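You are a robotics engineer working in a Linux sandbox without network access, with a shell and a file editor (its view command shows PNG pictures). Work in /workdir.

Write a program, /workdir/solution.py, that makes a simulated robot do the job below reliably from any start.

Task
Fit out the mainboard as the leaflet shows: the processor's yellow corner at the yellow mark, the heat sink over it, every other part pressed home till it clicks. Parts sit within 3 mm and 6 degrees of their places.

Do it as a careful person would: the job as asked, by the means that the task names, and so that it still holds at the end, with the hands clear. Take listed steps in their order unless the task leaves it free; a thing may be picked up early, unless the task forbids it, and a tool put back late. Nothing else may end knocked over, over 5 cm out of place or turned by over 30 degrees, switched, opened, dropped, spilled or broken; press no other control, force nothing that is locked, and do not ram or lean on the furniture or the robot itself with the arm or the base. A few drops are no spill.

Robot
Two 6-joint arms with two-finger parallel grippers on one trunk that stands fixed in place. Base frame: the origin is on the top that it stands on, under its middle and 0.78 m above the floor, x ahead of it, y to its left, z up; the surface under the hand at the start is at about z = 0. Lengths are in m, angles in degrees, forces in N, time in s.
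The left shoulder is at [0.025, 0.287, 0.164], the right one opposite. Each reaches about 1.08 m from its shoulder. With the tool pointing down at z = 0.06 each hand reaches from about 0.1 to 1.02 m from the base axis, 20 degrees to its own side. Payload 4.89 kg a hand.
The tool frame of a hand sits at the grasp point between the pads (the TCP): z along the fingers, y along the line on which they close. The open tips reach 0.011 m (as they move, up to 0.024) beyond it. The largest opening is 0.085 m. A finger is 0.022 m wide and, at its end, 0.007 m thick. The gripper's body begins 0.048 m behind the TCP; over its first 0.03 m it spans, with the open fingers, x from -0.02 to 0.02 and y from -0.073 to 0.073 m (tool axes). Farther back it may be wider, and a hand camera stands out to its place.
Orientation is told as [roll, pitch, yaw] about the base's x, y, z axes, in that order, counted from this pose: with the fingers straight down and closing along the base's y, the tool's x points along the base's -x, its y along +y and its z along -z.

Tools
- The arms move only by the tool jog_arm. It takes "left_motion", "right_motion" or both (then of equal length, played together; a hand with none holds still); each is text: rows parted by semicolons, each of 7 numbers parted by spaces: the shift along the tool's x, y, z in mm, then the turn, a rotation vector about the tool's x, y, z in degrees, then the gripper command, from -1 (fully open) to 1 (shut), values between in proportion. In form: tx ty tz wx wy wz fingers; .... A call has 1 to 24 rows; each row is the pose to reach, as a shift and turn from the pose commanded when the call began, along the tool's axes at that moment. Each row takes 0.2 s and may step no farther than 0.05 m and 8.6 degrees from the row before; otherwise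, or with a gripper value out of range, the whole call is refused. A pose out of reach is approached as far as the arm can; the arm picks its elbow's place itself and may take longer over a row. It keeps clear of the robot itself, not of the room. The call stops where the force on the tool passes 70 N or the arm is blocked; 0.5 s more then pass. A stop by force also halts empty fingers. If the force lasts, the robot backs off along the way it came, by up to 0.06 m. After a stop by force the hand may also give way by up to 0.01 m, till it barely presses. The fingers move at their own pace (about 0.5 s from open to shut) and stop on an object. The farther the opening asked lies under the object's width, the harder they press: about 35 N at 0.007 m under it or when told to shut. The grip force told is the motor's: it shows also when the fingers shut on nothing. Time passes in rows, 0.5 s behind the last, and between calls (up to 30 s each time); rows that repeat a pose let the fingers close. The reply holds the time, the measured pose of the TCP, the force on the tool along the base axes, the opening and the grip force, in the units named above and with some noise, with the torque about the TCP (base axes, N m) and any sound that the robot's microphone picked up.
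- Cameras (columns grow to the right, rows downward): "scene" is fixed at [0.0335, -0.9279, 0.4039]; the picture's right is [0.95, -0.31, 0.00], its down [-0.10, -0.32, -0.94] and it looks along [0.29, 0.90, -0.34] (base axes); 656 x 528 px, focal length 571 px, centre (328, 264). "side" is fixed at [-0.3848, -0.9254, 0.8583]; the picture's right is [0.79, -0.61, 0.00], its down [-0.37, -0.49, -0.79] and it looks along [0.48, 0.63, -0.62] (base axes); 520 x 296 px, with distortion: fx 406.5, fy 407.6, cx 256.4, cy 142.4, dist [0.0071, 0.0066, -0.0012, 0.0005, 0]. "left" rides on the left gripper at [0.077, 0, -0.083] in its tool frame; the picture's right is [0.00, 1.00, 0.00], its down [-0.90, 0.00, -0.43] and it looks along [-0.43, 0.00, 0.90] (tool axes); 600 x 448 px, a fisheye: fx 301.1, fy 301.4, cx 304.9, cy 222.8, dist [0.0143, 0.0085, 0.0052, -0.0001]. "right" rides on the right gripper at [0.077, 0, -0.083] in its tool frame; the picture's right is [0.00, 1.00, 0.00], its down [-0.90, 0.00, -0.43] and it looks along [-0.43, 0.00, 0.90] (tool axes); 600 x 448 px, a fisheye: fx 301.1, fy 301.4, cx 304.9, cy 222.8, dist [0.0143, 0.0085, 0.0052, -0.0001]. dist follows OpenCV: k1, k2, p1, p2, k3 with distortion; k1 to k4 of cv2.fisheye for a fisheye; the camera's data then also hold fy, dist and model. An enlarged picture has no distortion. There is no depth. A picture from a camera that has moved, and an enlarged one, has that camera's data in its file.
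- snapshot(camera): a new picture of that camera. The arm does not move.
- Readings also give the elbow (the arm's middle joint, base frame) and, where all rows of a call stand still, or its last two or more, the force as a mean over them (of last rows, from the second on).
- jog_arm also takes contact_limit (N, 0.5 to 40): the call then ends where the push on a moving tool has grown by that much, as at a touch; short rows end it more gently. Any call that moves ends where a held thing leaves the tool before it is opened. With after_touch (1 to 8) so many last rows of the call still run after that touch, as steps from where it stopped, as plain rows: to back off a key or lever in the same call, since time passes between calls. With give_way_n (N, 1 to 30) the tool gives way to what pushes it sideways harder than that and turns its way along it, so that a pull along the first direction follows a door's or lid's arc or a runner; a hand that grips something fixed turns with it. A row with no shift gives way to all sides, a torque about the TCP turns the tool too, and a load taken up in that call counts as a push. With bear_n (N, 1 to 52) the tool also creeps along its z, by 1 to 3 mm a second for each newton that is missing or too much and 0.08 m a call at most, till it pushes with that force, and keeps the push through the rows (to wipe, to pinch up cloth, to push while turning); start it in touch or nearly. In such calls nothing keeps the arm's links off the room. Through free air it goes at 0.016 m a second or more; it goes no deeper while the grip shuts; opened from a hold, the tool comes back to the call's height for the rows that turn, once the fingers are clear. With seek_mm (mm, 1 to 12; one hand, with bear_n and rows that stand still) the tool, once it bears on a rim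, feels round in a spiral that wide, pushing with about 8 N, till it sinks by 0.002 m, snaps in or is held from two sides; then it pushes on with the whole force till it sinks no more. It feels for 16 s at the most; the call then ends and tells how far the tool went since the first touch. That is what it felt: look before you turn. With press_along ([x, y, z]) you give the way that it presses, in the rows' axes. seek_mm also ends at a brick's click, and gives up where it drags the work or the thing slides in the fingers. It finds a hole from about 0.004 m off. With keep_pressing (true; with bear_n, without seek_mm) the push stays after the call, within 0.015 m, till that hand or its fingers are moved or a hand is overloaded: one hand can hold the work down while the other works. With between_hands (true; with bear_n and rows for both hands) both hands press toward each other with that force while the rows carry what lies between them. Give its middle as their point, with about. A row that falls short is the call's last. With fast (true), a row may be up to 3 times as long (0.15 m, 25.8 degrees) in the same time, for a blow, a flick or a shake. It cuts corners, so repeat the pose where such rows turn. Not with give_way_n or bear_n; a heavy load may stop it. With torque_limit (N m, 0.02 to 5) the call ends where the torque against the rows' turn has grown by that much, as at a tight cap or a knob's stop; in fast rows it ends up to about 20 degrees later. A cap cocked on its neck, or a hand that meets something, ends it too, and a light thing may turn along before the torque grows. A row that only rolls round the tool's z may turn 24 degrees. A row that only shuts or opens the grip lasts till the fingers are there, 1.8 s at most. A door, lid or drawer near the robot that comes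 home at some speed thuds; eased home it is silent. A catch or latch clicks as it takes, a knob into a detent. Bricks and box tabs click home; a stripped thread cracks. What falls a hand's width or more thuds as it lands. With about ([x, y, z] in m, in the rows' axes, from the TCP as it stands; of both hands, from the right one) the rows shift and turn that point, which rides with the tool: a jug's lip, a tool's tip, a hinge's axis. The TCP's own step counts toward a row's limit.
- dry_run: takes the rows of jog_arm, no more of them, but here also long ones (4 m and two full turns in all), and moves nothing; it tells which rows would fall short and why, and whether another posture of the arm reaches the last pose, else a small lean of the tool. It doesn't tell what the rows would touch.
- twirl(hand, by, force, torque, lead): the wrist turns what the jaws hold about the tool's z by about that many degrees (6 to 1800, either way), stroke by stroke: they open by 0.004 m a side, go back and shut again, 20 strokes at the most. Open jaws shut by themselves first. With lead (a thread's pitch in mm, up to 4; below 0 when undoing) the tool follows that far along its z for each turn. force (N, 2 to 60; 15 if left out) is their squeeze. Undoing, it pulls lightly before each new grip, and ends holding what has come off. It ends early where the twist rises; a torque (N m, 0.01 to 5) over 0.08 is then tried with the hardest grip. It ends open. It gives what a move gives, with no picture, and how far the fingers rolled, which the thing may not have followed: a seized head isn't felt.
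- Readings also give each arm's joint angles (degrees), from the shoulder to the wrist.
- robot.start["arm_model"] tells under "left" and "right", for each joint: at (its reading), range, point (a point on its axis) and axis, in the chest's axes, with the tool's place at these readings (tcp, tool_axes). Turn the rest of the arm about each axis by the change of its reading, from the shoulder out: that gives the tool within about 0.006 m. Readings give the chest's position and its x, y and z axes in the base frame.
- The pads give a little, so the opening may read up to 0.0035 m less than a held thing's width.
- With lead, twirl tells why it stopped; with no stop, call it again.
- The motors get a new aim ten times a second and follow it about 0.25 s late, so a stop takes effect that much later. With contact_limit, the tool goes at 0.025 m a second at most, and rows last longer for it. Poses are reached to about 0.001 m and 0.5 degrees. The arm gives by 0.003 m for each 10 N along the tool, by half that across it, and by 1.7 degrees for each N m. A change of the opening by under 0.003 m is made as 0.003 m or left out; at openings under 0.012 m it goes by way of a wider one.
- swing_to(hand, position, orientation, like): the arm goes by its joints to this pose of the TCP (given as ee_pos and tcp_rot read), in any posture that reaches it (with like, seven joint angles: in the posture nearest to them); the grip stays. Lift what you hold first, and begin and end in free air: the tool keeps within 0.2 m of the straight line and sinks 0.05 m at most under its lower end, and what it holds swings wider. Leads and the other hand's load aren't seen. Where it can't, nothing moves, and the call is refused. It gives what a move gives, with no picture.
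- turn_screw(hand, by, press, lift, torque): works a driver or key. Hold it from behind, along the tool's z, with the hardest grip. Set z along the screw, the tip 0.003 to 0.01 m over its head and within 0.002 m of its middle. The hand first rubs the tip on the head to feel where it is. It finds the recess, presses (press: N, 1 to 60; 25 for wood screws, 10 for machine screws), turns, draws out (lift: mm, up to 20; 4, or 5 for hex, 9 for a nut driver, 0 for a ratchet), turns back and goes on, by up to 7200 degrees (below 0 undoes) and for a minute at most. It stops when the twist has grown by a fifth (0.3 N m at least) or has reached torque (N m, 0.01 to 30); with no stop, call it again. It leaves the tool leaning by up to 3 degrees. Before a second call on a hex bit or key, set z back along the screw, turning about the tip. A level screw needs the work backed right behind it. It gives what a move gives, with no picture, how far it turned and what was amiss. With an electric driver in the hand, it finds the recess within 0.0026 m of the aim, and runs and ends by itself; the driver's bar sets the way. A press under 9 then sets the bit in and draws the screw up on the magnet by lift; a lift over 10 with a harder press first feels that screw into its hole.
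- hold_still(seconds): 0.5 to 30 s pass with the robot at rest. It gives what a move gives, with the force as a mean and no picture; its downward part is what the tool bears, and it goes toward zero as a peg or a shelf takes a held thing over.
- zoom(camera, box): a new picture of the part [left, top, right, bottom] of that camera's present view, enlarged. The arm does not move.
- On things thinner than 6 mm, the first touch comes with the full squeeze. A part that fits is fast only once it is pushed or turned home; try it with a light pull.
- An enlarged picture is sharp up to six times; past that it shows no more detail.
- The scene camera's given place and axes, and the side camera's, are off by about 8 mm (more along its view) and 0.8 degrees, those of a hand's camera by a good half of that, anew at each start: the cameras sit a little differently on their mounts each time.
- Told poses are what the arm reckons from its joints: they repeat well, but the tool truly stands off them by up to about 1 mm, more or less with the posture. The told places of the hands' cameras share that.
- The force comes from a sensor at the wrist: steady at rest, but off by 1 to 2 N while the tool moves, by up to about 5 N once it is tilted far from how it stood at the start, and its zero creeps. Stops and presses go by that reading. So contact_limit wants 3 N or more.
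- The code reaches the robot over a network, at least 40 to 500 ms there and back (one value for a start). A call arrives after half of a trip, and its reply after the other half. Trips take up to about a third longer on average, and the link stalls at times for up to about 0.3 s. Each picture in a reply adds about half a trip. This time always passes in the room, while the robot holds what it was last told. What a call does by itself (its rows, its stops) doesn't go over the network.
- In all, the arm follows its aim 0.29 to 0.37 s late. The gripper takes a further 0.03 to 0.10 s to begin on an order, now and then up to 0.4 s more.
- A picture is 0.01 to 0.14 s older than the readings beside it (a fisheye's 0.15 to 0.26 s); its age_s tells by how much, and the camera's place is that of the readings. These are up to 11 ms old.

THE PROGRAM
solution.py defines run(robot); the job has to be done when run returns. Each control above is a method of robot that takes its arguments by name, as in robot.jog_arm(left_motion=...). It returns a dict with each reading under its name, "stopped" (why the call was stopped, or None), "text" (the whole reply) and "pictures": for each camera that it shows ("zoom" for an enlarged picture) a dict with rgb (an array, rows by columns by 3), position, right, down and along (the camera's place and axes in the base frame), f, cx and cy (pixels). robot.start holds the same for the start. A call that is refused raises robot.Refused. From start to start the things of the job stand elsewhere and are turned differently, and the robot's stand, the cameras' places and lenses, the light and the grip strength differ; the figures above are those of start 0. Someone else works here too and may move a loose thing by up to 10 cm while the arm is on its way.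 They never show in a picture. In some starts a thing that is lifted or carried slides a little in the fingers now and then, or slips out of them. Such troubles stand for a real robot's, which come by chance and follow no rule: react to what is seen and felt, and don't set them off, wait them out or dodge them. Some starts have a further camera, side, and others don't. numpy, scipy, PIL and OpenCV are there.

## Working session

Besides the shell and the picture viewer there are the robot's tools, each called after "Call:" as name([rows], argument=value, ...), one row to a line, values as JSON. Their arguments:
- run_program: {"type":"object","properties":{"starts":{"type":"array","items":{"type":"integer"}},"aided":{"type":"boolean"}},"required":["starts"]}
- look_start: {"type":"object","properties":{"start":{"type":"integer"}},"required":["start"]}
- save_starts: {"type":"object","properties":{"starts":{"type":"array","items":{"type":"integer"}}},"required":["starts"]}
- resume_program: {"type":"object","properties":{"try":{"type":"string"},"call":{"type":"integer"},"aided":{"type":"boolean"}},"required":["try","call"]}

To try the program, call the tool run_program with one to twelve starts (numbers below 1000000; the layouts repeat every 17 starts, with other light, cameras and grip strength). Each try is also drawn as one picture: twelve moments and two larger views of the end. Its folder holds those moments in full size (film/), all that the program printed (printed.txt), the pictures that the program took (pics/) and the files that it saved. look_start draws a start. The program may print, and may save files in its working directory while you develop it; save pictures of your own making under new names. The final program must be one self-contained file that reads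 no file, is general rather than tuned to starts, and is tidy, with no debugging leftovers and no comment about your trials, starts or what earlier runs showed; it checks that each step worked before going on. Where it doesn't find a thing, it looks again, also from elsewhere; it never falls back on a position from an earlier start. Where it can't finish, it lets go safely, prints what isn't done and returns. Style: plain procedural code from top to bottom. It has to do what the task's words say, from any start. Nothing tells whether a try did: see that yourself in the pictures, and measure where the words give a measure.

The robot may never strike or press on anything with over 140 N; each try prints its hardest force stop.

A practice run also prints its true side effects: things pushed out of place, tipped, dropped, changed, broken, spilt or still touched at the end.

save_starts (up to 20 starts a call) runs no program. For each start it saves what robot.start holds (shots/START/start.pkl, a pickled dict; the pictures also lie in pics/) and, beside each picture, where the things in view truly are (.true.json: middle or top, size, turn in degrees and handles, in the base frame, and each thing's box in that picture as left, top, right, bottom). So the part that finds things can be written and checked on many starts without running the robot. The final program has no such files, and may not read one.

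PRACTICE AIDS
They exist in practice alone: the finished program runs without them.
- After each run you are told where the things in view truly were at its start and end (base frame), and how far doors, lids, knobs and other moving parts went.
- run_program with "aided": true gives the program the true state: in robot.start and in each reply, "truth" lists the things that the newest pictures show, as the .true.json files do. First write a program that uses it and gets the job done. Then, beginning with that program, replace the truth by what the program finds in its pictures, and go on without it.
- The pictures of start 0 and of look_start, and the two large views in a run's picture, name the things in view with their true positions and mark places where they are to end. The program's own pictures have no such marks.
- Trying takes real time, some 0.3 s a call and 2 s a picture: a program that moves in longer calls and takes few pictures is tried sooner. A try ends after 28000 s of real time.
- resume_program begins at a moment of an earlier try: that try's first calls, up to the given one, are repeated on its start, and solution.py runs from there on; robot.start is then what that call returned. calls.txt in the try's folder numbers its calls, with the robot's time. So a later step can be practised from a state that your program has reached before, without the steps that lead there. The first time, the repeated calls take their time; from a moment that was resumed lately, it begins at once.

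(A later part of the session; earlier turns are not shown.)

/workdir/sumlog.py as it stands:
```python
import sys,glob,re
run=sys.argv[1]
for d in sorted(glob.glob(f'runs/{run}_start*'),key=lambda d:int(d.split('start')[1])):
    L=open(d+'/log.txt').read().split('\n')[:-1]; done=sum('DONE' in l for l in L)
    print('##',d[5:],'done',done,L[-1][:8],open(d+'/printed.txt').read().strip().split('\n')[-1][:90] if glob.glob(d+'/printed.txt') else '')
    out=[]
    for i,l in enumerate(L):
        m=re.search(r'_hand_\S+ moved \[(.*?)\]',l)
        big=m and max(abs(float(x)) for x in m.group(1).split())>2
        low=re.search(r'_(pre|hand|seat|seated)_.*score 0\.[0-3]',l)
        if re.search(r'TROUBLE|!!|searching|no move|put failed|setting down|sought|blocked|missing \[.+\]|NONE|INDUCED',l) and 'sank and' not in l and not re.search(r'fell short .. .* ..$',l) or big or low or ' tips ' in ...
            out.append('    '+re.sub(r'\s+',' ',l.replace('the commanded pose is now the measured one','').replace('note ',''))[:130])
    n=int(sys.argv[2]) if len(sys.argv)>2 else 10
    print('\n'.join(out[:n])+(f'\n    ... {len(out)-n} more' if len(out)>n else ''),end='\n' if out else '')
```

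Call:
run_program(starts=[100,101,102,103,104,105,106,107,108,109], aided=true)

```text
start 100: the program ran to its end; ended at 2355 s after 1472 calls; force stops 0; side effects: none; picture: runs/038_start100/film.png
truly, at the start (base frame, m): processor middle [0.28, -0.222, 0.017], turned -90.0 degrees; round heat sink middle [0.561, -0.25, 0.018], turned -87.0 degrees; chipset heat sink middle [0.21, -0.405, 0.009], turned -2.0 degrees; regulator heat sink middle [0.331, -0.25, 0.02], turned -90.0 degrees; regulator heat sink middle [0.329, -0.426, 0.007], turned 44.0 degrees; coin cell middle [0.28, -0.28, 0.017], turned -90.0 degrees; beeper middle [0.452, -0.471, 0.007], turned -114.0 degrees; red memory stick middle [0.275, 0.272, 0.026], turned -82.0 degrees; red memory stick middle [0.279, 0.245, 0.026], turned -82.0 degrees; red memory stick middle [0.283, 0.218, 0.026], turned -82.0 degrees; red memory stick middle [0.286, 0.192, 0.026], turned -82.0 degrees; push pin middle [0.171, -0.244, 0.007], turned 34.0 degrees; push pin middle [0.434, -0.355, 0.007], turned -169.0 degrees; push pin middle [0.345, -0.167, 0.007], turned 95.0 degrees; push pin middle [0.452, -0.142, 0.014], turned -85.0 degrees; processor fan middle [0.568, -0.385, 0.008], turned -143.0 degrees
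truly, at the end (base frame, m): processor middle [0.396, 0.001, 0.019], turned -90.0 degrees; round heat sink middle [0.396, 0.001, 0.039], turned -90.0 degrees; chipset heat sink middle [0.28, -0.08, 0.023], turned 90.0 degrees; regulator heat sink middle [0.46, 0.026, 0.026], turned -90.0 degrees; regulator heat sink middle [0.46, -0.026, 0.026], turned 90.0 degrees; coin cell middle [0.266, -0.026, 0.019], turned -89.0 degrees; beeper middle [0.304, -0.046, 0.022], turned 48.0 degrees; red memory stick middle [0.39, -0.066, 0.032], turned -90.0 degrees; red memory stick middle [0.39, -0.088, 0.032], turned -90.0 degrees; red memory stick middle [0.39, 0.066, 0.032], turned -90.0 degrees; red memory stick middle [0.39, 0.088, 0.032], turned -90.0 degrees; push pin middle [0.435, -0.04, 0.032], turned 66.0 degrees; push pin middle [0.435, 0.04, 0.033], turned 150.0 degrees; push pin middle [0.355, -0.04, 0.032], turned 73.0 degrees; push pin middle [0.355, 0.04, 0.032], turned 144.0 degrees; processor fan middle [0.396, 0.001, 0.059], turned -90.0 degrees
All parts are fitted.

start 101: the program ran to its end; ended at 2260 s after 1339 calls; force stops 0; side effects: none; picture: runs/038_start101/film.png
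truly, at the start (base frame, m): processor middle [0.28, -0.222, 0.017], turned -90.0 degrees; round heat sink middle [0.563, -0.315, 0.018], turned 81.0 degrees; chipset heat sink middle [0.296, -0.365, 0.017], turned -172.0 degrees; regulator heat sink middle [0.356, -0.317, 0.015], turned 50.0 degrees; regulator heat sink middle [0.392, -0.41, 0.011], turned 59.0 degrees; coin cell middle [0.28, -0.28, 0.017], turned -90.0 degrees; beeper middle [0.191, -0.359, 0.007], turned 68.0 degrees; red memory stick middle [0.295, 0.281, 0.026], turned -96.0 degrees; red memory stick middle [0.292, 0.254, 0.026], turned -96.0 degrees; red memory stick middle [0.289, 0.227, 0.026], turned -96.0 degrees; red memory stick middle [0.286, 0.2, 0.026], turned -96.0 degrees; push pin middle [0.404, -0.368, 0.015], turned 56.0 degrees; push pin middle [0.322, -0.155, 0.007], turned 75.0 degrees; push pin middle [0.393, -0.478, 0.007], turned 62.0 degrees; processor fan middle [0.655, -0.423, 0.008], turned 169.0 degrees; video adapter middle [0.512, 0.115, 0.009], turned 95.0 degrees
truly, at the end (base frame, m): processor middle [0.396, 0.0, 0.019], turned -90.0 degrees; round heat sink middle [0.395, 0.0, 0.039], turned 90.0 degrees; chipset heat sink middle [0.28, -0.08, 0.023], turned -90.0 degrees; regulator heat sink middle [0.46, -0.026, 0.026], turned -90.0 degrees; regulator heat sink middle [0.46, 0.026, 0.026], turned 90.0 degrees; coin cell middle [0.266, -0.026, 0.019], turned 35.0 degrees; beeper middle [0.304, -0.046, 0.022], turned 74.0 degrees; red memory stick middle [0.39, -0.066, 0.032], turned -90.0 degrees; red memory stick middle [0.39, -0.088, 0.032], turned -90.0 degrees; red memory stick middle [0.39, 0.088, 0.032], turned -90.0 degrees; red memory stick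 middle [0.39, 0.066, 0.032], turned -90.0 degrees; push pin middle [0.355, -0.04, 0.032], turned 179.0 degrees; push pin middle [0.435, -0.04, 0.032], turned 93.0 degrees; push pin middle [0.355, 0.04, 0.032], turned 60.0 degrees; push pin middle [0.435, 0.04, 0.032], turned -163.0 degrees; processor fan middle [0.395, 0.0, 0.059], turned 180.0 degrees
All parts are fitted.

start 102: the program ran to its end; ended at 1105 s after 712 calls; force stops 0; side effects: none; picture: runs/038_start102/film.png
truly, at the start (base frame, m): processor middle [0.288, -0.214, 0.017], turned -89.0 degrees; round heat sink middle [0.526, -0.253, 0.018], turned -93.0 degrees; chipset heat sink middle [0.309, -0.4, 0.013], turned -123.0 degrees; regulator heat sink middle [0.339, -0.17, 0.012], turned 10.0 degrees; regulator heat sink middle [0.335, -0.263, 0.015], turned 88.0 degrees; coin cell middle [0.289, -0.272, 0.017], turned -89.0 degrees; beeper middle [0.634, -0.313, 0.007], turned 167.0 degrees; red memory stick middle [0.233, 0.27, 0.026], turned -76.0 degrees; red memory stick middle [0.24, 0.244, 0.026], turned -76.0 degrees; red memory stick middle [0.246, 0.218, 0.026], turned -76.0 degrees; red memory stick middle [0.253, 0.192, 0.026], turned -76.0 degrees; push pin middle [0.372, -0.452, 0.007], turned -112.0 degrees; push pin middle [0.21, -0.436, 0.007], turned -57.0 degrees; push pin middle [0.509, -0.155, 0.007], turned -125.0 degrees; push pin middle [0.449, -0.172, 0.007], turned 117.0 degrees; processor fan middle [0.491, -0.385, 0.008], turned 95.0 degrees
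truly, at the end (base frame, m): processor middle [0.396, 0.0, 0.019], turned -90.0 degrees; round heat sink middle [0.526, -0.253, 0.018], turned -93.0 degrees; chipset heat sink middle [0.28, -0.08, 0.023], turned -90.0 degrees; regulator heat sink middle [0.46, -0.026, 0.026], turned -90.0 degrees; regulator heat sink middle [0.46, 0.026, 0.026], turned 90.0 degrees; coin cell middle [0.266, -0.026, 0.019], turned -95.0 degrees; beeper middle [0.307, -0.063, 0.019], turned 1.0 degrees; red memory stick middle [0.233, 0.27, 0.026], turned -76.0 degrees; red memory stick middle [0.24, 0.244, 0.026], turned -76.0 degrees; red memory stick middle [0.246, 0.218, 0.026], turned -76.0 degrees; red memory stick middle [0.253, 0.192, 0.026], turned -76.0 degrees; push pin middle [0.372, -0.452, 0.007], turned -112.0 degrees; push pin middle [0.21, -0.436, 0.007], turned -57.0 degrees; push pin middle [0.509, -0.155, 0.007], turned -125.0 degrees; push pin middle [0.449, -0.172, 0.007], turned 117.0 degrees; processor fan middle [0.491, -0.385, 0.008], turned 95.0 degrees
Not done: beeper, memory stick, memory stick, memory stick, memory stick, round heat sink, push pin, push pin, push pin, push pin, fan, yellow card, blue card

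start 103: the program ran to its end; ended at 1659 s after 1147 calls; force stops 0; side effects: none; picture: runs/038_start103/film.png
truly, at the start (base frame, m): processor middle [0.28, -0.222, 0.017], turned -90.0 degrees; round heat sink middle [0.48, -0.25, 0.018], turned -84.0 degrees; chipset heat sink middle [0.149, -0.237, 0.009], turned 21.0 degrees; regulator heat sink middle [0.378, -0.187, 0.014], turned -28.0 degrees; regulator heat sink middle [0.361, -0.356, 0.015], turned -135.0 degrees; coin cell middle [0.28, -0.28, 0.017], turned -90.0 degrees; beeper middle [0.214, -0.201, 0.007], turned 176.0 degrees; red memory stick middle [0.333, 0.284, 0.026], turned -94.0 degrees; red memory stick middle [0.331, 0.257, 0.026], turned -94.0 degrees; red memory stick middle [0.329, 0.23, 0.026], turned -94.0 degrees; red memory stick middle [0.327, 0.203, 0.026], turned -94.0 degrees; push pin middle [0.53, -0.039, 0.007], turned 118.0 degrees; push pin middle [0.531, 0.076, 0.007], turned -17.0 degrees; push pin middle [0.197, -0.07, 0.007], turned -100.0 degrees; push pin middle [0.374, -0.466, 0.007], turned 137.0 degrees; processor fan middle [0.554, -0.406, 0.008], turned 171.0 degrees
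truly, at the end (base frame, m): processor middle [0.395, 0.0, 0.019], turned -90.0 degrees; round heat sink middle [0.395, 0.001, 0.039], turned -90.0 degrees; chipset heat sink middle [0.28, -0.08, 0.023], turned 90.0 degrees; regulator heat sink middle [0.46, 0.026, 0.026], turned -90.0 degrees; regulator heat sink middle [0.46, -0.026, 0.026], turned -90.0 degrees; coin cell middle [0.266, -0.026, 0.019], turned -88.0 degrees; beeper middle [0.304, -0.046, 0.022], turned 118.0 degrees; red memory stick middle [0.39, -0.066, 0.032], turned -90.0 degrees; red memory stick middle [0.39, 0.088, 0.032], turned -90.0 degrees; red memory stick middle [0.39, 0.066, 0.032], turned -90.0 degrees; red memory stick middle [0.39, -0.088, 0.032], turned -90.0 degrees; push pin middle [0.355, -0.04, 0.032], turned 63.0 degrees; push pin middle [0.435, -0.04, 0.032], turned 4.0 degrees; push pin middle [0.435, 0.04, 0.032], turned -40.0 degrees; push pin middle [0.355, 0.04, 0.032], turned 177.0 degrees; processor fan middle [0.395, 0.001, 0.059], turned -180.0 degrees
All parts are fitted.

start 104: the program ran to its end; ended at 1723 s after 1119 calls; force stops 0; side effects: none; picture: runs/038_start104/film.png
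truly, at the start (base frame, m): processor middle [0.28, -0.222, 0.017], turned -90.0 degrees; round heat sink middle [0.485, -0.245, 0.018], turned -90.0 degrees; chipset heat sink middle [0.28, -0.35, 0.017], turned -90.0 degrees; regulator heat sink middle [0.341, -0.176, 0.012], turned -65.0 degrees; regulator heat sink middle [0.423, -0.326, 0.011], turned -163.0 degrees; coin cell middle [0.28, -0.28, 0.017], turned -90.0 degrees; beeper middle [0.528, -0.127, 0.007], turned 13.0 degrees; red memory stick middle [0.198, 0.268, 0.026], turned -78.0 degrees; red memory stick middle [0.204, 0.242, 0.026], turned -78.0 degrees; red memory stick middle [0.21, 0.215, 0.026], turned -78.0 degrees; red memory stick middle [0.215, 0.189, 0.026], turned -78.0 degrees; push pin middle [0.335, -0.428, 0.007], turned 121.0 degrees; push pin middle [0.43, -0.277, 0.007], turned 177.0 degrees; push pin middle [0.577, -0.356, 0.007], turned 169.0 degrees; push pin middle [0.241, -0.137, 0.017], turned 0.0 degrees; processor fan middle [0.642, -0.23, 0.008], turned 23.0 degrees
truly, at the end (base frame, m): processor middle [0.395, 0.0, 0.019], turned -90.0 degrees; round heat sink middle [0.395, 0.0, 0.039], turned -90.0 degrees; chipset heat sink middle [0.28, -0.08, 0.023], turned -90.0 degrees; regulator heat sink middle [0.46, 0.026, 0.026], turned -90.0 degrees; regulator heat sink middle [0.46, -0.026, 0.026], turned -90.0 degrees; coin cell middle [0.266, -0.026, 0.019], turned -92.0 degrees; beeper middle [0.304, -0.046, 0.022], turned 13.0 degrees; red memory stick middle [0.39, 0.088, 0.032], turned -90.0 degrees; red memory stick middle [0.39, -0.088, 0.032], turned -90.0 degrees; red memory stick middle [0.39, 0.066, 0.032], turned -90.0 degrees; red memory stick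 middle [0.39, -0.066, 0.032], turned -90.0 degrees; push pin middle [0.435, 0.04, 0.032], turned 115.0 degrees; push pin middle [0.355, 0.04, 0.032], turned -86.0 degrees; push pin middle [0.355, -0.04, 0.032], turned 94.0 degrees; push pin middle [0.435, -0.04, 0.032], turned 14.0 degrees; processor fan middle [0.395, 0.0, 0.059], turned 90.0 degrees
All parts are fitted.

start 105: the program ran to its end; ended at 1385 s after 1013 calls; force stops 0; side effects: none; picture: runs/038_start105/film.png
truly, at the start (base frame, m): processor middle [0.28, -0.272, 0.017], turned -90.0 degrees; round heat sink middle [0.504, -0.301, 0.018], turned -54.0 degrees; chipset heat sink middle [0.127, -0.291, 0.009], turned 59.0 degrees; regulator heat sink middle [0.324, -0.223, 0.007], turned -1.0 degrees; regulator heat sink middle [0.331, -0.38, 0.02], turned -90.0 degrees; coin cell middle [0.28, -0.33, 0.017], turned -90.0 degrees; beeper middle [0.167, -0.374, 0.007], turned 23.0 degrees; red memory stick middle [0.233, 0.239, 0.026], turned -78.0 degrees; red memory stick middle [0.239, 0.213, 0.026], turned -78.0 degrees; red memory stick middle [0.244, 0.186, 0.026], turned -78.0 degrees; red memory stick middle [0.249, 0.16, 0.026], turned -78.0 degrees; push pin middle [0.212, -0.287, 0.007], turned 150.0 degrees; push pin middle [0.521, -0.409, 0.007], turned 104.0 degrees; push pin middle [0.445, -0.415, 0.007], turned 47.0 degrees; push pin middle [0.334, -0.275, 0.015], turned 115.0 degrees; processor fan middle [0.396, -0.514, 0.008], turned -127.0 degrees
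truly, at the end (base frame, m): processor middle [0.395, -0.05, 0.019], turned -90.0 degrees; round heat sink middle [0.395, -0.05, 0.039], turned -90.0 degrees; chipset heat sink middle [0.28, -0.13, 0.023], turned 90.0 degrees; regulator heat sink middle [0.46, -0.076, 0.026], turned -90.0 degrees; regulator heat sink middle [0.46, -0.024, 0.026], turned -90.0 degrees; coin cell middle [0.266, -0.076, 0.019], turned 2.0 degrees; beeper middle [0.304, -0.096, 0.022], turned 140.0 degrees; red memory stick middle [0.39, -0.138, 0.032], turned -90.0 degrees; red memory stick middle [0.39, -0.116, 0.032], turned -90.0 degrees; red memory stick middle [0.39, 0.038, 0.032], turned -90.0 degrees; red memory stick middle [0.39, 0.015, 0.032], turned -90.0 degrees; push pin middle [0.435, -0.01, 0.032], turned 70.0 degrees; push pin middle [0.355, -0.01, 0.032], turned 107.0 degrees; push pin middle [0.355, -0.09, 0.032], turned 62.0 degrees; push pin middle [0.435, -0.09, 0.032], turned 127.0 degrees; processor fan middle [0.395, -0.05, 0.059], turned -90.0 degrees
All parts are fitted.

start 106: the program ran to its end; ended at 1435 s after 1057 calls; force stops 0; side effects: none; picture: runs/038_start106/film.png
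truly, at the start (base frame, m): processor middle [0.28, -0.222, 0.017], turned -90.0 degrees; round heat sink middle [0.471, -0.227, 0.018], turned -90.0 degrees; chipset heat sink middle [0.117, -0.258, 0.009], turned 144.0 degrees; regulator heat sink middle [0.185, -0.105, 0.007], turned -10.0 degrees; regulator heat sink middle [0.331, -0.33, 0.02], turned -90.0 degrees; coin cell middle [0.28, -0.28, 0.017], turned -90.0 degrees; beeper middle [0.465, -0.396, 0.007], turned 173.0 degrees; red memory stick middle [0.32, 0.285, 0.026], turned -88.0 degrees; red memory stick middle [0.321, 0.258, 0.026], turned -88.0 degrees; red memory stick middle [0.322, 0.231, 0.026], turned -88.0 degrees; red memory stick middle [0.323, 0.204, 0.026], turned -88.0 degrees; push pin middle [0.099, -0.061, 0.007], turned -3.0 degrees; push pin middle [0.574, -0.401, 0.007], turned -108.0 degrees; push pin middle [0.534, -0.315, 0.007], turned 145.0 degrees; push pin middle [0.513, -0.366, 0.007], turned -27.0 degrees; processor fan middle [0.33, -0.436, 0.008], turned -84.0 degrees
truly, at the end (base frame, m): processor middle [0.396, 0.0, 0.019], turned -90.0 degrees; round heat sink middle [0.396, 0.001, 0.039], turned -90.0 degrees; chipset heat sink middle [0.28, -0.08, 0.023], turned -90.0 degrees; regulator heat sink middle [0.46, -0.026, 0.026], turned -90.0 degrees; regulator heat sink middle [0.46, 0.026, 0.026], turned -90.0 degrees; coin cell middle [0.266, -0.026, 0.019], turned -88.0 degrees; beeper middle [0.304, -0.046, 0.022], turned 0.0 degrees; red memory stick middle [0.39, -0.065, 0.032], turned -90.0 degrees; red memory stick middle [0.39, 0.066, 0.032], turned -90.0 degrees; red memory stick middle [0.39, 0.088, 0.032], turned -90.0 degrees; red memory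 stick middle [0.39, -0.088, 0.032], turned -90.0 degrees; push pin middle [0.435, -0.04, 0.032], turned -17.0 degrees; push pin middle [0.435, 0.04, 0.032], turned 38.0 degrees; push pin middle [0.355, 0.04, 0.032], turned 124.0 degrees; push pin middle [0.355, -0.04, 0.032], turned -80.0 degrees; processor fan middle [0.396, 0.001, 0.059], turned 0.0 degrees
All parts are fitted.

start 107: the program ran to its end; ended at 1439 s after 1021 calls; force stops 0; side effects: none; picture: runs/038_start107/film.png
truly, at the start (base frame, m): processor middle [0.274, -0.312, 0.017], turned -90.0 degrees; round heat sink middle [0.49, -0.335, 0.018], turned -83.0 degrees; chipset heat sink middle [0.152, -0.533, 0.009], turned 150.0 degrees; regulator heat sink middle [0.324, -0.34, 0.02], turned -90.0 degrees; regulator heat sink middle [0.334, -0.404, 0.015], turned 6.0 degrees; coin cell middle [0.273, -0.37, 0.017], turned -90.0 degrees; beeper middle [0.189, -0.352, 0.007], turned -169.0 degrees; red memory stick middle [0.249, 0.164, 0.026], turned -98.0 degrees; red memory stick middle [0.246, 0.137, 0.026], turned -98.0 degrees; red memory stick middle [0.242, 0.11, 0.026], turned -98.0 degrees; red memory stick middle [0.238, 0.084, 0.026], turned -98.0 degrees; push pin middle [0.146, -0.113, 0.007], turned 68.0 degrees; push pin middle [0.258, -0.533, 0.007], turned 146.0 degrees; push pin middle [0.51, -0.478, 0.007], turned 57.0 degrees; push pin middle [0.462, -0.544, 0.007], turned 130.0 degrees; processor fan middle [0.585, -0.441, 0.008], turned -160.0 degrees
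truly, at the end (base frame, m): processor middle [0.395, -0.1, 0.019], turned -90.0 degrees; round heat sink middle [0.395, -0.099, 0.039], turned -90.0 degrees; chipset heat sink middle [0.28, -0.18, 0.023], turned -90.0 degrees; regulator heat sink middle [0.46, -0.074, 0.026], turned -90.0 degrees; regulator heat sink middle [0.46, -0.126, 0.026], turned 90.0 degrees; coin cell middle [0.266, -0.126, 0.019], turned 5.0 degrees; beeper middle [0.304, -0.146, 0.022], turned 55.0 degrees; red memory stick middle [0.39, -0.012, 0.032], turned -90.0 degrees; red memory stick middle [0.39, -0.034, 0.032], turned -90.0 degrees; red memory stick middle [0.39, -0.188, 0.032], turned -90.0 degrees; red memory stick middle [0.39, -0.165, 0.032], turned -90.0 degrees; push pin middle [0.435, -0.06, 0.032], turned 124.0 degrees; push pin middle [0.355, -0.06, 0.032], turned 6.0 degrees; push pin middle [0.355, -0.14, 0.032], turned 25.0 degrees; push pin middle [0.435, -0.14, 0.032], turned 95.0 degrees; processor fan middle [0.395, -0.099, 0.059], turned -90.0 degrees
All parts are fitted.

start 108: the program ran to its end; ended at 1905 s after 1269 calls; force stops 0; side effects: none; picture: runs/038_start108/film.png
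truly, at the start (base frame, m): processor middle [0.243, -0.289, 0.017], turned -88.0 degrees; round heat sink middle [0.55, -0.248, 0.018], turned -80.0 degrees; chipset heat sink middle [0.2, -0.405, 0.013], turned -180.0 degrees; regulator heat sink middle [0.292, -0.273, 0.015], turned -89.0 degrees; regulator heat sink middle [0.37, -0.438, 0.015], turned 54.0 degrees; coin cell middle [0.245, -0.347, 0.017], turned -88.0 degrees; beeper middle [0.199, -0.207, 0.007], turned -114.0 degrees; red memory stick middle [0.26, 0.251, 0.026], turned -87.0 degrees; red memory stick middle [0.261, 0.224, 0.026], turned -87.0 degrees; red memory stick middle [0.262, 0.197, 0.026], turned -87.0 degrees; red memory stick middle [0.263, 0.17, 0.026], turned -87.0 degrees; push pin middle [0.175, -0.292, 0.007], turned 121.0 degrees; push pin middle [0.107, -0.091, 0.007], turned -170.0 degrees; push pin middle [0.388, -0.219, 0.007], turned 148.0 degrees; push pin middle [0.483, -0.52, 0.007], turned 119.0 degrees; processor fan middle [0.427, -0.299, 0.008], turned 60.0 degrees
truly, at the end (base frame, m): processor middle [0.345, -0.051, 0.019], turned -90.0 degrees; round heat sink middle [0.344, -0.05, 0.039], turned -90.0 degrees; chipset heat sink middle [0.23, -0.13, 0.023], turned -90.0 degrees; regulator heat sink middle [0.41, -0.024, 0.026], turned -90.0 degrees; regulator heat sink middle [0.41, -0.076, 0.026], turned 90.0 degrees; coin cell middle [0.216, -0.076, 0.019], turned 25.0 degrees; beeper middle [0.254, -0.096, 0.022], turned 161.0 degrees; red memory stick middle [0.34, -0.138, 0.032], turned -90.0 degrees; red memory stick middle [0.34, 0.015, 0.032], turned -90.0 degrees; red memory stick middle [0.34, 0.038, 0.032], turned -90.0 degrees; red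 memory stick middle [0.34, -0.116, 0.032], turned -90.0 degrees; push pin middle [0.305, -0.01, 0.032], turned -148.0 degrees; push pin middle [0.385, -0.09, 0.032], turned 109.0 degrees; push pin middle [0.385, -0.01, 0.032], turned 129.0 degrees; push pin middle [0.305, -0.09, 0.032], turned 98.0 degrees; processor fan middle [0.344, -0.05, 0.059], turned 90.0 degrees
All parts are fitted.

start 109: the program ran to its end; ended at 2151 s after 1277 calls; force stops 0; side effects: none; picture: runs/038_start109/film.png
truly, at the start (base frame, m): processor middle [0.261, -0.225, 0.017], turned -92.0 degrees; round heat sink middle [0.479, -0.264, 0.018], turned -97.0 degrees; chipset heat sink middle [0.284, -0.338, 0.017], turned -149.0 degrees; regulator heat sink middle [0.311, -0.255, 0.02], turned -92.0 degrees; regulator heat sink middle [0.392, -0.327, 0.012], turned -82.0 degrees; coin cell middle [0.259, -0.283, 0.017], turned -92.0 degrees; beeper middle [0.475, -0.4, 0.007], turned -85.0 degrees; red memory stick middle [0.328, 0.293, 0.026], turned -98.0 degrees; red memory stick middle [0.324, 0.266, 0.026], turned -98.0 degrees; red memory stick middle [0.32, 0.239, 0.026], turned -98.0 degrees; red memory stick middle [0.316, 0.213, 0.026], turned -98.0 degrees; push pin middle [0.261, -0.402, 0.009], turned -93.0 degrees; push pin middle [0.439, -0.176, 0.007], turned 2.0 degrees; push pin middle [0.217, -0.436, 0.007], turned -62.0 degrees; push pin middle [0.162, -0.077, 0.007], turned -57.0 degrees; processor fan middle [0.603, -0.313, 0.008], turned 117.0 degrees
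truly, at the end (base frame, m): processor middle [0.395, 0.0, 0.019], turned -90.0 degrees; round heat sink middle [0.395, 0.001, 0.039], turned -90.0 degrees; chipset heat sink middle [0.28, -0.08, 0.023], turned -90.0 degrees; regulator heat sink middle [0.46, 0.026, 0.026], turned -90.0 degrees; regulator heat sink middle [0.46, -0.026, 0.026], turned -90.0 degrees; coin cell middle [0.266, -0.026, 0.019], turned -89.0 degrees; beeper middle [0.304, -0.046, 0.022], turned 7.0 degrees; red memory stick middle [0.39, -0.065, 0.032], turned -90.0 degrees; red memory stick middle [0.39, 0.088, 0.032], turned -90.0 degrees; red memory stick middle [0.39, -0.088, 0.032], turned -90.0 degrees; red memory stick middle [0.39, 0.066, 0.032], turned -90.0 degrees; push pin middle [0.435, -0.04, 0.032], turned 132.0 degrees; push pin middle [0.435, 0.04, 0.032], turned -94.0 degrees; push pin middle [0.355, 0.04, 0.032], turned -4.0 degrees; push pin middle [0.355, -0.04, 0.032], turned -75.0 degrees; processor fan middle [0.395, 0.001, 0.059], turned 180.0 degrees
All parts are fitted.
```

```bash
cd /workdir && python3 sumlog.py 038 14 2>&1 | cut -c1-220 | head -150
```

```text
## 038_start100 done 18 [2348] n All parts are fitted.
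    [451] 046_seat_board moved [-0.1 -0.1 -0. 0. -0. 0. ] score 0.33
    [531] 052_seat_board moved [ 0.8 0.1 -0.1 -0. -0. -0. ] score 0.36
    [547] put failed doesn't go in
    [549] 054_seat_board moved [-0.2 -0.1 0. 0. 0. 0. ] score 0.38
    [603] put failed doesn't go in
    [603] setting down None [160. 45. 0.]
    [616] TROUBLE chipset heat sink doesn't go in
    [642] 060_seat_board moved [ 0.1 -0.1 0.1 0. 0. -0. ] score 0.34
    [756] 072_pre_beeper moved [ 0. 0. -0. -0. 0. -0.] score 0.08 TRUE- [ 16.1 -54.2 0. ] tilt 90
    [756] TROUBLE beeper not where it was
    [766] searching beeper 0
    [832] TROUBLE beeper no way there
    [889] 083_seat_tray moved [-0.1 0.1 0.1 0. -0. 0. ] score 0.38
    [992] 094_seat_board moved [ 0.1 0.2 -0. -0. 0. -0. ] score 0.33
    ... 24 more
## 038_start101 done 18 [2254] n All parts are fitted.
    [430] !! jog right stopped in row 13 (right hand): the held thing left the tool; [] [ 292. -239. 99.] []
    [430] put failed stopped in row 13 (right hand): the held thing left the tool; 
    [430] TROUBLE regulator heat sink 2 stopped in row 13 (right hand): the held thing left the tool; 
    [430] searching regulator heat sink 2 0
    [563] !! jog right stopped in row 12 (right hand): the held thing left the tool; [] [383. -33. 100.] []
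    [563] put failed stopped in row 12 (right hand): the held thing left the tool; 
    [563] TROUBLE regulator heat sink 2 stopped in row 12 (right hand): the held thing left the tool; 
    [563] searching regulator heat sink 2 0
    [730] searching coin cell 0
    [828] no move beeper
    [972] TROUBLE beeper missed
    [1293] sought [391.3 68.4 64.7] F [ 2.7 -1.6 6.2] w 5.8 [ 0.8 0.8 4.7 -2. -0.3 -1.1]
    [1964] 213_seat_board moved [-0.3 -0.1 0.1 -0. 0. -0. ] score 0.35
    [2018] tips [260.4 71.7 89.5] F [-0.1 0.1 2.2] w 24.8 
    ... 6 more
## 038_start102 done 5 [1091] n Not done: beeper, memory stick, memory stick, memory stick, memory stick, round heat sink,
    [290] !! jog right stopped in row 10 (right hand): the held thing left the tool; [] [360. 33. 100.] []
    [290] put failed stopped in row 10 (right hand): the held thing left the tool; 
    [290] TROUBLE regulator heat sink 1 stopped in row 10 (right hand): the held thing left the tool; 
    [290] searching regulator heat sink 1 0
    [428] !! jog right stopped in row 10 (right hand): the held thing left the tool; [] [329. 2. 100.] []
    [428] put failed stopped in row 10 (right hand): the held thing left the tool; 
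    [428] TROUBLE regulator heat sink 1 stopped in row 10 (right hand): the held thing left the tool; 
    [428] searching regulator heat sink 1 0
    [620] !! jog right stopped in row 11 (right hand): the held thing left the tool; [] [ 228. -220. 100.] []
    [620] put failed stopped in row 11 (right hand): the held thing left the tool; 
    [620] TROUBLE regulator heat sink 2 stopped in row 11 (right hand): the held thing left the tool; 
    [620] searching regulator heat sink 2 0
    [942] !! jog right stopped in row 18 (right hand): the held thing left the tool; [] [ 402. -372. 55.] []
    [942] put failed stopped in row 18 (right hand): the held thing left the tool; 
    ... 8 more
## 038_start103 done 18 [1653] n All parts are fitted.
    [1437] 174_seat_board moved [ 0.4 0.3 -0. 0. 0. 0.1] score 0.30
    [1480] tips [260.6 72.8 89.8] F [ 0.1 0.3 -0.5] w 24.8 
    [1515] TROUBLE blue card no way there
    [1610] 187_hand_bluecard moved [-0.8 0.2 -2.1 0.6 -0.5 -0.2] score 0.48
    [1640] tips [299.8 47.8 94.3] F [-1.3 0.2 -1. ] w 24.8 
## 038_start104 done 18 [1718] n All parts are fitted.
    [692] TROUBLE memory stick 1 no way there
    [741] TROUBLE memory stick 1 no way there
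    [795] TROUBLE memory stick 1 no way there
    [846] TROUBLE memory stick 1 no way there
    [1565] tips [259.7 72.5 90.1] F [-0.6 0.1 0.6] w 25.2 
    [1704] tips [299.3 47.2 93.8] F [-0.3 0.5 0.1] w 25.2 
## 038_start105 done 18 [1380] n All parts are fitted.
    [856] 109_hand_pin1 moved [ 0.2 0.3 0. -0. 0. -0.1] score 0.32 TRUE- [ 0.8 0.6 -0. ] tilt 0 before TRUE- [ 1. 0.9 -0. ] tilt 0
    [1234] 163_seat_board moved [-0.2 -0.2 0. -0. 0. -0. ] score 0.30
    [1279] tips [260.4 21.8 89.4] F [ 0.4 0.9 -0.4] w 24.9 
    [1368] tips [299.9 -3.4 92.6] F [ 0.2 -0.3 0.2] w 25.5 
## 038_start106 done 18 [1430] n All parts are fitted.
    [191] !! jog right stopped in row 7 (right hand): the held thing left the tool; [] [359. -70. 71.] []
    [191] put failed stopped in row 7 (right hand): the held thing left the tool; 
    [191] TROUBLE processor stopped in row 7 (right hand): the held thing left the tool; 
    [191] searching processor 0
    [438] !! jog left stopped in row 12 (left hand): the held thing left the tool; [] [282. -80. 66.] []
    [438] put failed stopped in row 12 (left hand): the held thing left the tool; 
    [438] TROUBLE chipset heat sink stopped in row 12 (left hand): the held thing left the tool; 
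    [438] searching chipset heat sink 0
    [673] 089_hand_stick1 moved [-0.4 0. -3.5 -0. 0.6 0.1] score 0.47 TRUE- [-0.2 0.2 -0.3] tilt 0 before TRUE- [-0.5 0.3 -3.7] tilt 0
    [784] 106_seat_rack moved [ 0. -0.1 0.1 0. 0. 0. ] score 0.31
    [788] 107_seat_board moved [-0.4 0.1 -0.1 0. -0. -0. ] score 0.39
    [1288] 178_seat_board moved [ 0.5 0.2 -0.1 0. 0. 0. ] score 0.38
    [1302] 179_hand_yellowcard moved [ 0.7 0.5 -3.7 1.1 0.2 -0.5] score 0.52
    [1326] tips [261.2 72.1 90.1] F [ 0.4 0.4 -0.5] w 25.6 
    ... 1 more
## 038_start107 done 18 [1434] n All parts are fitted.
    [944] 121_hand_pin2 moved [ 0.1 0.2 -0.1 0.2 -0.2 -0.1] score 0.38 TRUE- [ 0.9 1.3 -0. ] tilt 1 before TRUE- [ 1. 1.6 -0.1] tilt 1
    [1292] 167_seat_board moved [-0.2 0.3 -0.1 0. -0. 0. ] score 0.29
    [1332] tips [259.1 -27.5 89.6] F [ 0.1 1.2 -0.5] w 24.8 
    [1422] tips [299.5 -53.1 94.5] F [ 0.3 0.6 -0.7] w 24.8 
## 038_start108 done 18 [1899] n All parts are fitted.
    [418] !! jog right stopped in row 22 (right hand): the held thing left the tool; [] [411. -76. 68.] []
    [418] put failed stopped in row 22 (right hand): the held thing left the tool; 
    [418] TROUBLE regulator heat sink 2 stopped in row 22 (right hand): the held thing left the tool; 
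    [418] searching regulator heat sink 2 0
    [510] 063_hand_regulator2 moved [ 0. -0.2 -2.7 -0.1 -0.1 -0.1] score 0.75 TRUE- [-0.2 0.3 1.2] tilt 0 before TRUE- [-0.1 0.1 -1.5]
    [695] blocked [ 209.3 -185.5 34.6] F [ 0.3 -3.9 -0.2] w 18.0 touch 
    [696] TROUBLE beeper something in the way
    [717] blocked [ 209.3 -185.7 34.8] F [ 0.7 -2.5 -1.1] w 19.2 touch 
    [719] TROUBLE beeper something in the way
    [854] 101_hand_stick1 moved [ 0.1 0. 0.2 0.1 -0.2 -0.1] score 0.39 TRUE- [ 1.4 -0.1 0.5] tilt 0 before TRUE- [ 1.5 -0.1 0.7] tilt 
    [1156] TROUBLE push pin 2 missed
    [1162] searching push pin 2 0
    [1321] !! jog right stopped in row 19 (right hand): the held thing left the tool; [] [ 279. -278. 100.] []
    [1321] put failed stopped in row 19 (right hand): the held thing left the tool; 
    ... 9 more
## 038_start109 done 18 [2144] n All parts are fitted.
    [610] searching beeper 0
    [615] searching beeper 1
    [628] searching beeper 2
    [716] searching beeper 3
    [845] 094_seat_tray moved [ 0. 0.3 0.1 -0. -0. -0. ] score 0.32
    [1201] TROUBLE push pin 1 missed
    [1208] searching push pin 1 0
    [1648] TROUBLE push pin 4 no way there
    [1916] 208_seat_board moved [-0.1 -0.4 0.1 -0. 0. -0. ] score 0.35
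    [1970] tips [259.4 72.2 90.2] F [-0.3 -0.2 -0.9] w 25.1 
    [1995] no move blue card
    [2016] 214_pre_bluecard moved [ 0.3 -0.6 0.1 0.1 0. 0.1] score 0.38
    [2031] 216_hand_bluecard moved [ 0.6 3.2 -4.3 7.9 -0.3 1. ] score 0.24
    [2096] 221_hand_bluecard moved [-2.3 0.8 -2.4 1.5 1.9 -0.7] score 0.54
    ... 1 more
```

```bash
cd /workdir && cat cl.sh; grep -n "beeper" runs/038_start102/log.txt | head -5; awk '/PLAN beeper/{f=1} f' runs/038_start102/log.txt | cut -c1-220 | head -150
```

```text
#!/bin/bash
# compact log
sed -E 's/the commanded pose is now the measured one//; s/ +/ /g; s/\[ /[/g; s/ \]/]/g' "$@" | cut -c1-${W:-170}
208:[885] 106_close_beeper 2 [1.1, 1.1, 1.02] at [ 635.  -313.5    7. ] up [ 0.97 -0.22  0.  ] x [ 0.  0. -1.] TRUE- [-1.   0.5 -0. ] tilt 90
209:[885] == PLAN beeper right (1, -90, 0) cost 2.00 to None [ 662. -357.    7. -101.   42.  101.] cpu 161
210:[895] 107_pre_beeper moved [ 0.2 -0.   0.1 -0.  -0.   0.1] score 0.78 TRUE- [-1.2  0.5 -0.1] tilt 90
215:[908] 109_hand_beeper moved [-0.2  0.1  0.4  0.6  0.6 -0. ] score 0.65 TRUE- [ 0.4 -0.   0.4] tilt 90 before TRUE- [0.2 0.1 0.7] tilt 90
218:[922] 110_close_beeper 2 [1.12, 1.12, 1.01] at [ 659.8 -356.3    7. ] up [-0.71  0.7   0.  ] x [-0.  0. -1.] TRUE- [-0.8  0.3 -0. ] tilt 90
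[885] == PLAN beeper right (1, -90, 0) cost 2.00 to None [ 662. -357.    7. -101.   42.  101.] cpu 161
[895] 107_pre_beeper moved [ 0.2 -0.   0.1 -0.  -0.   0.1] score 0.78 TRUE- [-1.2  0.5 -0.1] tilt 90
[899] down [ 636.9 -314.5   28.2] F [-0.3  0.4  0. ] w 28.0  
[901] shut [ 636.9 -314.5   28. ] F [-0.6  0.4  0.1] w 13.5  
[903] lifted [ 637.7 -314.8   53.1] F [-0.4  0.  -0.5] w 13.5  
[908] note slid [-0.   0.  -0.  -0.  -0.2 -0. ] 0.66 811
[908] 109_hand_beeper moved [-0.2  0.1  0.4  0.6  0.6 -0. ] score 0.65 TRUE- [ 0.4 -0.   0.4] tilt 90 before TRUE- [0.2 0.1 0.7] tilt 90
[913] touch [ 658.5 -353.8   27. ] F [-0.4  0.6  1. ] w 13.5 touch [ 0.5  0.1 -0.1 -0.2  0.  -0.2]
[914] open [ 658.5 -353.8   26.9] F [-0.9  0.4  0.5] w 23.2  
[922] 110_close_beeper 2 [1.12, 1.12, 1.01] at [ 659.8 -356.3    7. ] up [-0.71  0.7   0.  ] x [-0.  0. -1.] TRUE- [-0.8  0.3 -0. ] tilt 90
[922] == PLAN beeper right (1, -45, 0) cost 2.63 to tray [ 100. -144.   15.    0.    0.  120.] cpu 166
[929] 111_pre_beeper moved [ 0.1 -0.   0.  -0.  -0.  -0.2] score 0.77 TRUE- [-0.8  0.3 -0. ] tilt 90
[933] down [ 649.1 -345.9   26.3] F [-1.5  0.   1.9] w 27.5  
[935] shut [ 649.  -345.9   26.4] F [-1.2 -0.3  1.8] w 13.5  
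[937] lifted [ 649.  -345.7   50.7] F [-1.4 -0.6  0.9] w 13.5  
[942] !! jog right stopped in row 18 (right hand): the held thing left the tool; the commanded pose is now the measured one [] [ 402. -372.   55.] []
[942] lost [ 401.7 -371.8   54.7] F [ 2.   0.4 -0.2] w 0.0 stopped in row 18 (right hand): the held thing left the tool; the commanded pose is now the measured one 
[942]    TEXT: right joints allow a turn about the tool's z of: [330.0, -10.0] | stopped in row 18 (right hand): the held thing left the tool; the commanded pose is now the measured one
[942] note put failed stopped in row 18 (right hand): the held thing left the tool; the commanded pose is now the measured one
[942] note TROUBLE beeper stopped in row 18 (right hand): the held thing left the tool; the commanded pose is now the measured one
[942] note searching beeper 0
[956] find beeper [0.48, 0.47, 0.47]
[956] 117_close_beeper 4 [0.48, 0.47, 0.47] at [ 391.9 -354.7   15. ] up [0. 0. 1.] x [-0.61  0.79 -0.  ] TRUE- [-1.9 -1.3  2. ] tilt 0
[966] 118_close_beeper 2 [0.78, 0.67, 0.67] at [ 392.1 -355.5   15.1] up [0. 0. 1.] x [-0.61  0.79  0.  ] TRUE- [-2.1 -0.5  1.9] tilt 0
[966] == PLAN beeper right (1, 0, 0) cost 2.49 to board [-91. -46.  19.  -0.  -0. -90.] cpu 175
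[973] 119_pre_beeper moved [-1.2 -2.1 -0.  -0.  -0.  -0.1] score 0.62 TRUE- [-0.8  1.6  1.9] tilt 0
[978] down [ 391.1 -357.1   40. ] F [-0.7  0.2  0. ] w 28.5  
[979] shut [ 390.8 -357.1   40.1] F [-0.4  0.2  0.1] w 14.0  
[981] lifted [ 390.8 -357.2   65.4] F [-0.6  0.5 -0.3] w 14.0  
[981] note load 0.1
[986] 121_seat_board moved [ 0.3 -0.5  0.1 -0.  -0.  -0. ] score 0.56
[986] note slid [ 0.  -0.  -0.   0.   0.3 -0. ] 0.8 773
[986] 122_hand_beeper moved [-0.1 -0.2  0.2 -0.7  0.1 -0. ] score 0.61 TRUE- [0.1 1.6 1.8] tilt 0 before TRUE- [0.  1.5 2. ] tilt 0
[991] touch [304.9 -45.3  50.2] F [-0.7  0.3  1.5] w 14.0 touch [-0.6  0.1  3.1  0.   0.1  0.2]
[993] press [305.3 -45.5  50.2] F [-1.9  1.3  8.2] w 14.0  
[993] light [305.3 -45.5  50.2] F [-1.9  1.3  8.2] w 14.0  [-0.4  0.5  3.1  0.   0.3  0.2]
[995] press [305.1 -47.9  42.8] F [-2.8 -6.3 26.2] w 13.5  
[995] pressed [305.1 -47.9  42.8] F [-2.8 -6.3 26.2] w 13.5  [ 2.   0.4 -4.3  0.2  0.2  0.2]
[997] open [304.9 -48.2  42.5] F [-0.6  0.4  0.5] w 23.2  
[998] note mending right [ 0.16 -1.01  9.29 -0.   -0.    0.1 ]
[1005] 123_seated_beeper moved [-0.1  0.2  0.1  0.1 -0.3 -0. ] score 0.31 TRUE- [ 2.  -9.1  2.9] tilt 101
[1005] note offset [ 0.3  -1.79 -4.21  0.29 -0.55 -0.  ]
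[1010] 124_close_beeper 2 [0.98, 0.94, 0.85] at [307.4 -56.4  20.7] up [ 0.04 -0.98 -0.19] x [-0.01  0.19 -0.98] TRUE- [-0.4 -0.6  0.3] tilt 101
[1020] 125_close_beeper 2 [1.0, 1.0, 1.0] at [307.2 -56.4  21.1] up [ 0.04 -0.98 -0.21] x [ 0.02 -0.21  0.98] TRUE- [-0.2 -0.6 -0.1] tilt 101
[1020] note no move beeper
[1031] note nudge [306.31 -34.41  21.15   0.     0.   -87.56] [ 0.43 -9.99  0.  ] -0.68
[1038] nudged [307.  -44.4  45. ] F [-0.6  1.   0.8] w 0.0  
[1047] 126_close_beeper 2 [1.03, 1.03, 0.99] at [307.3 -62.7  19.4] up [ 0.02 -1.    0.  ] x [-0.  0.  1.] TRUE- [-0.3 -0.3 -0.4] tilt 90
[1047] note no move beeper
[1062] 127_close_beeper 2 [1.07, 1.06, 0.95] at [307.1 -63.   19.1] up [ 0.03 -1.    0.  ] x [0. 0. 1.] TRUE- [-0.1  0.  -0.1] tilt 90
[1062] note no move beeper
[1076] 128_close_beeper 2 [1.06, 1.05, 0.95] at [307.1 -62.8  19.3] up [ 0.02 -1.    0.  ] x [0. 0. 1.] TRUE- [-0.1 -0.2 -0.3] tilt 90
[1076] note no move beeper
[1091] 129_close_beeper 2 [1.06, 1.05, 0.95] at [307.2 -62.8  19.2] up [ 0.02 -1.    0.  ] x [0. 0. 1.] TRUE- [-0.2 -0.2 -0.2] tilt 90
[1091] note no move beeper
```

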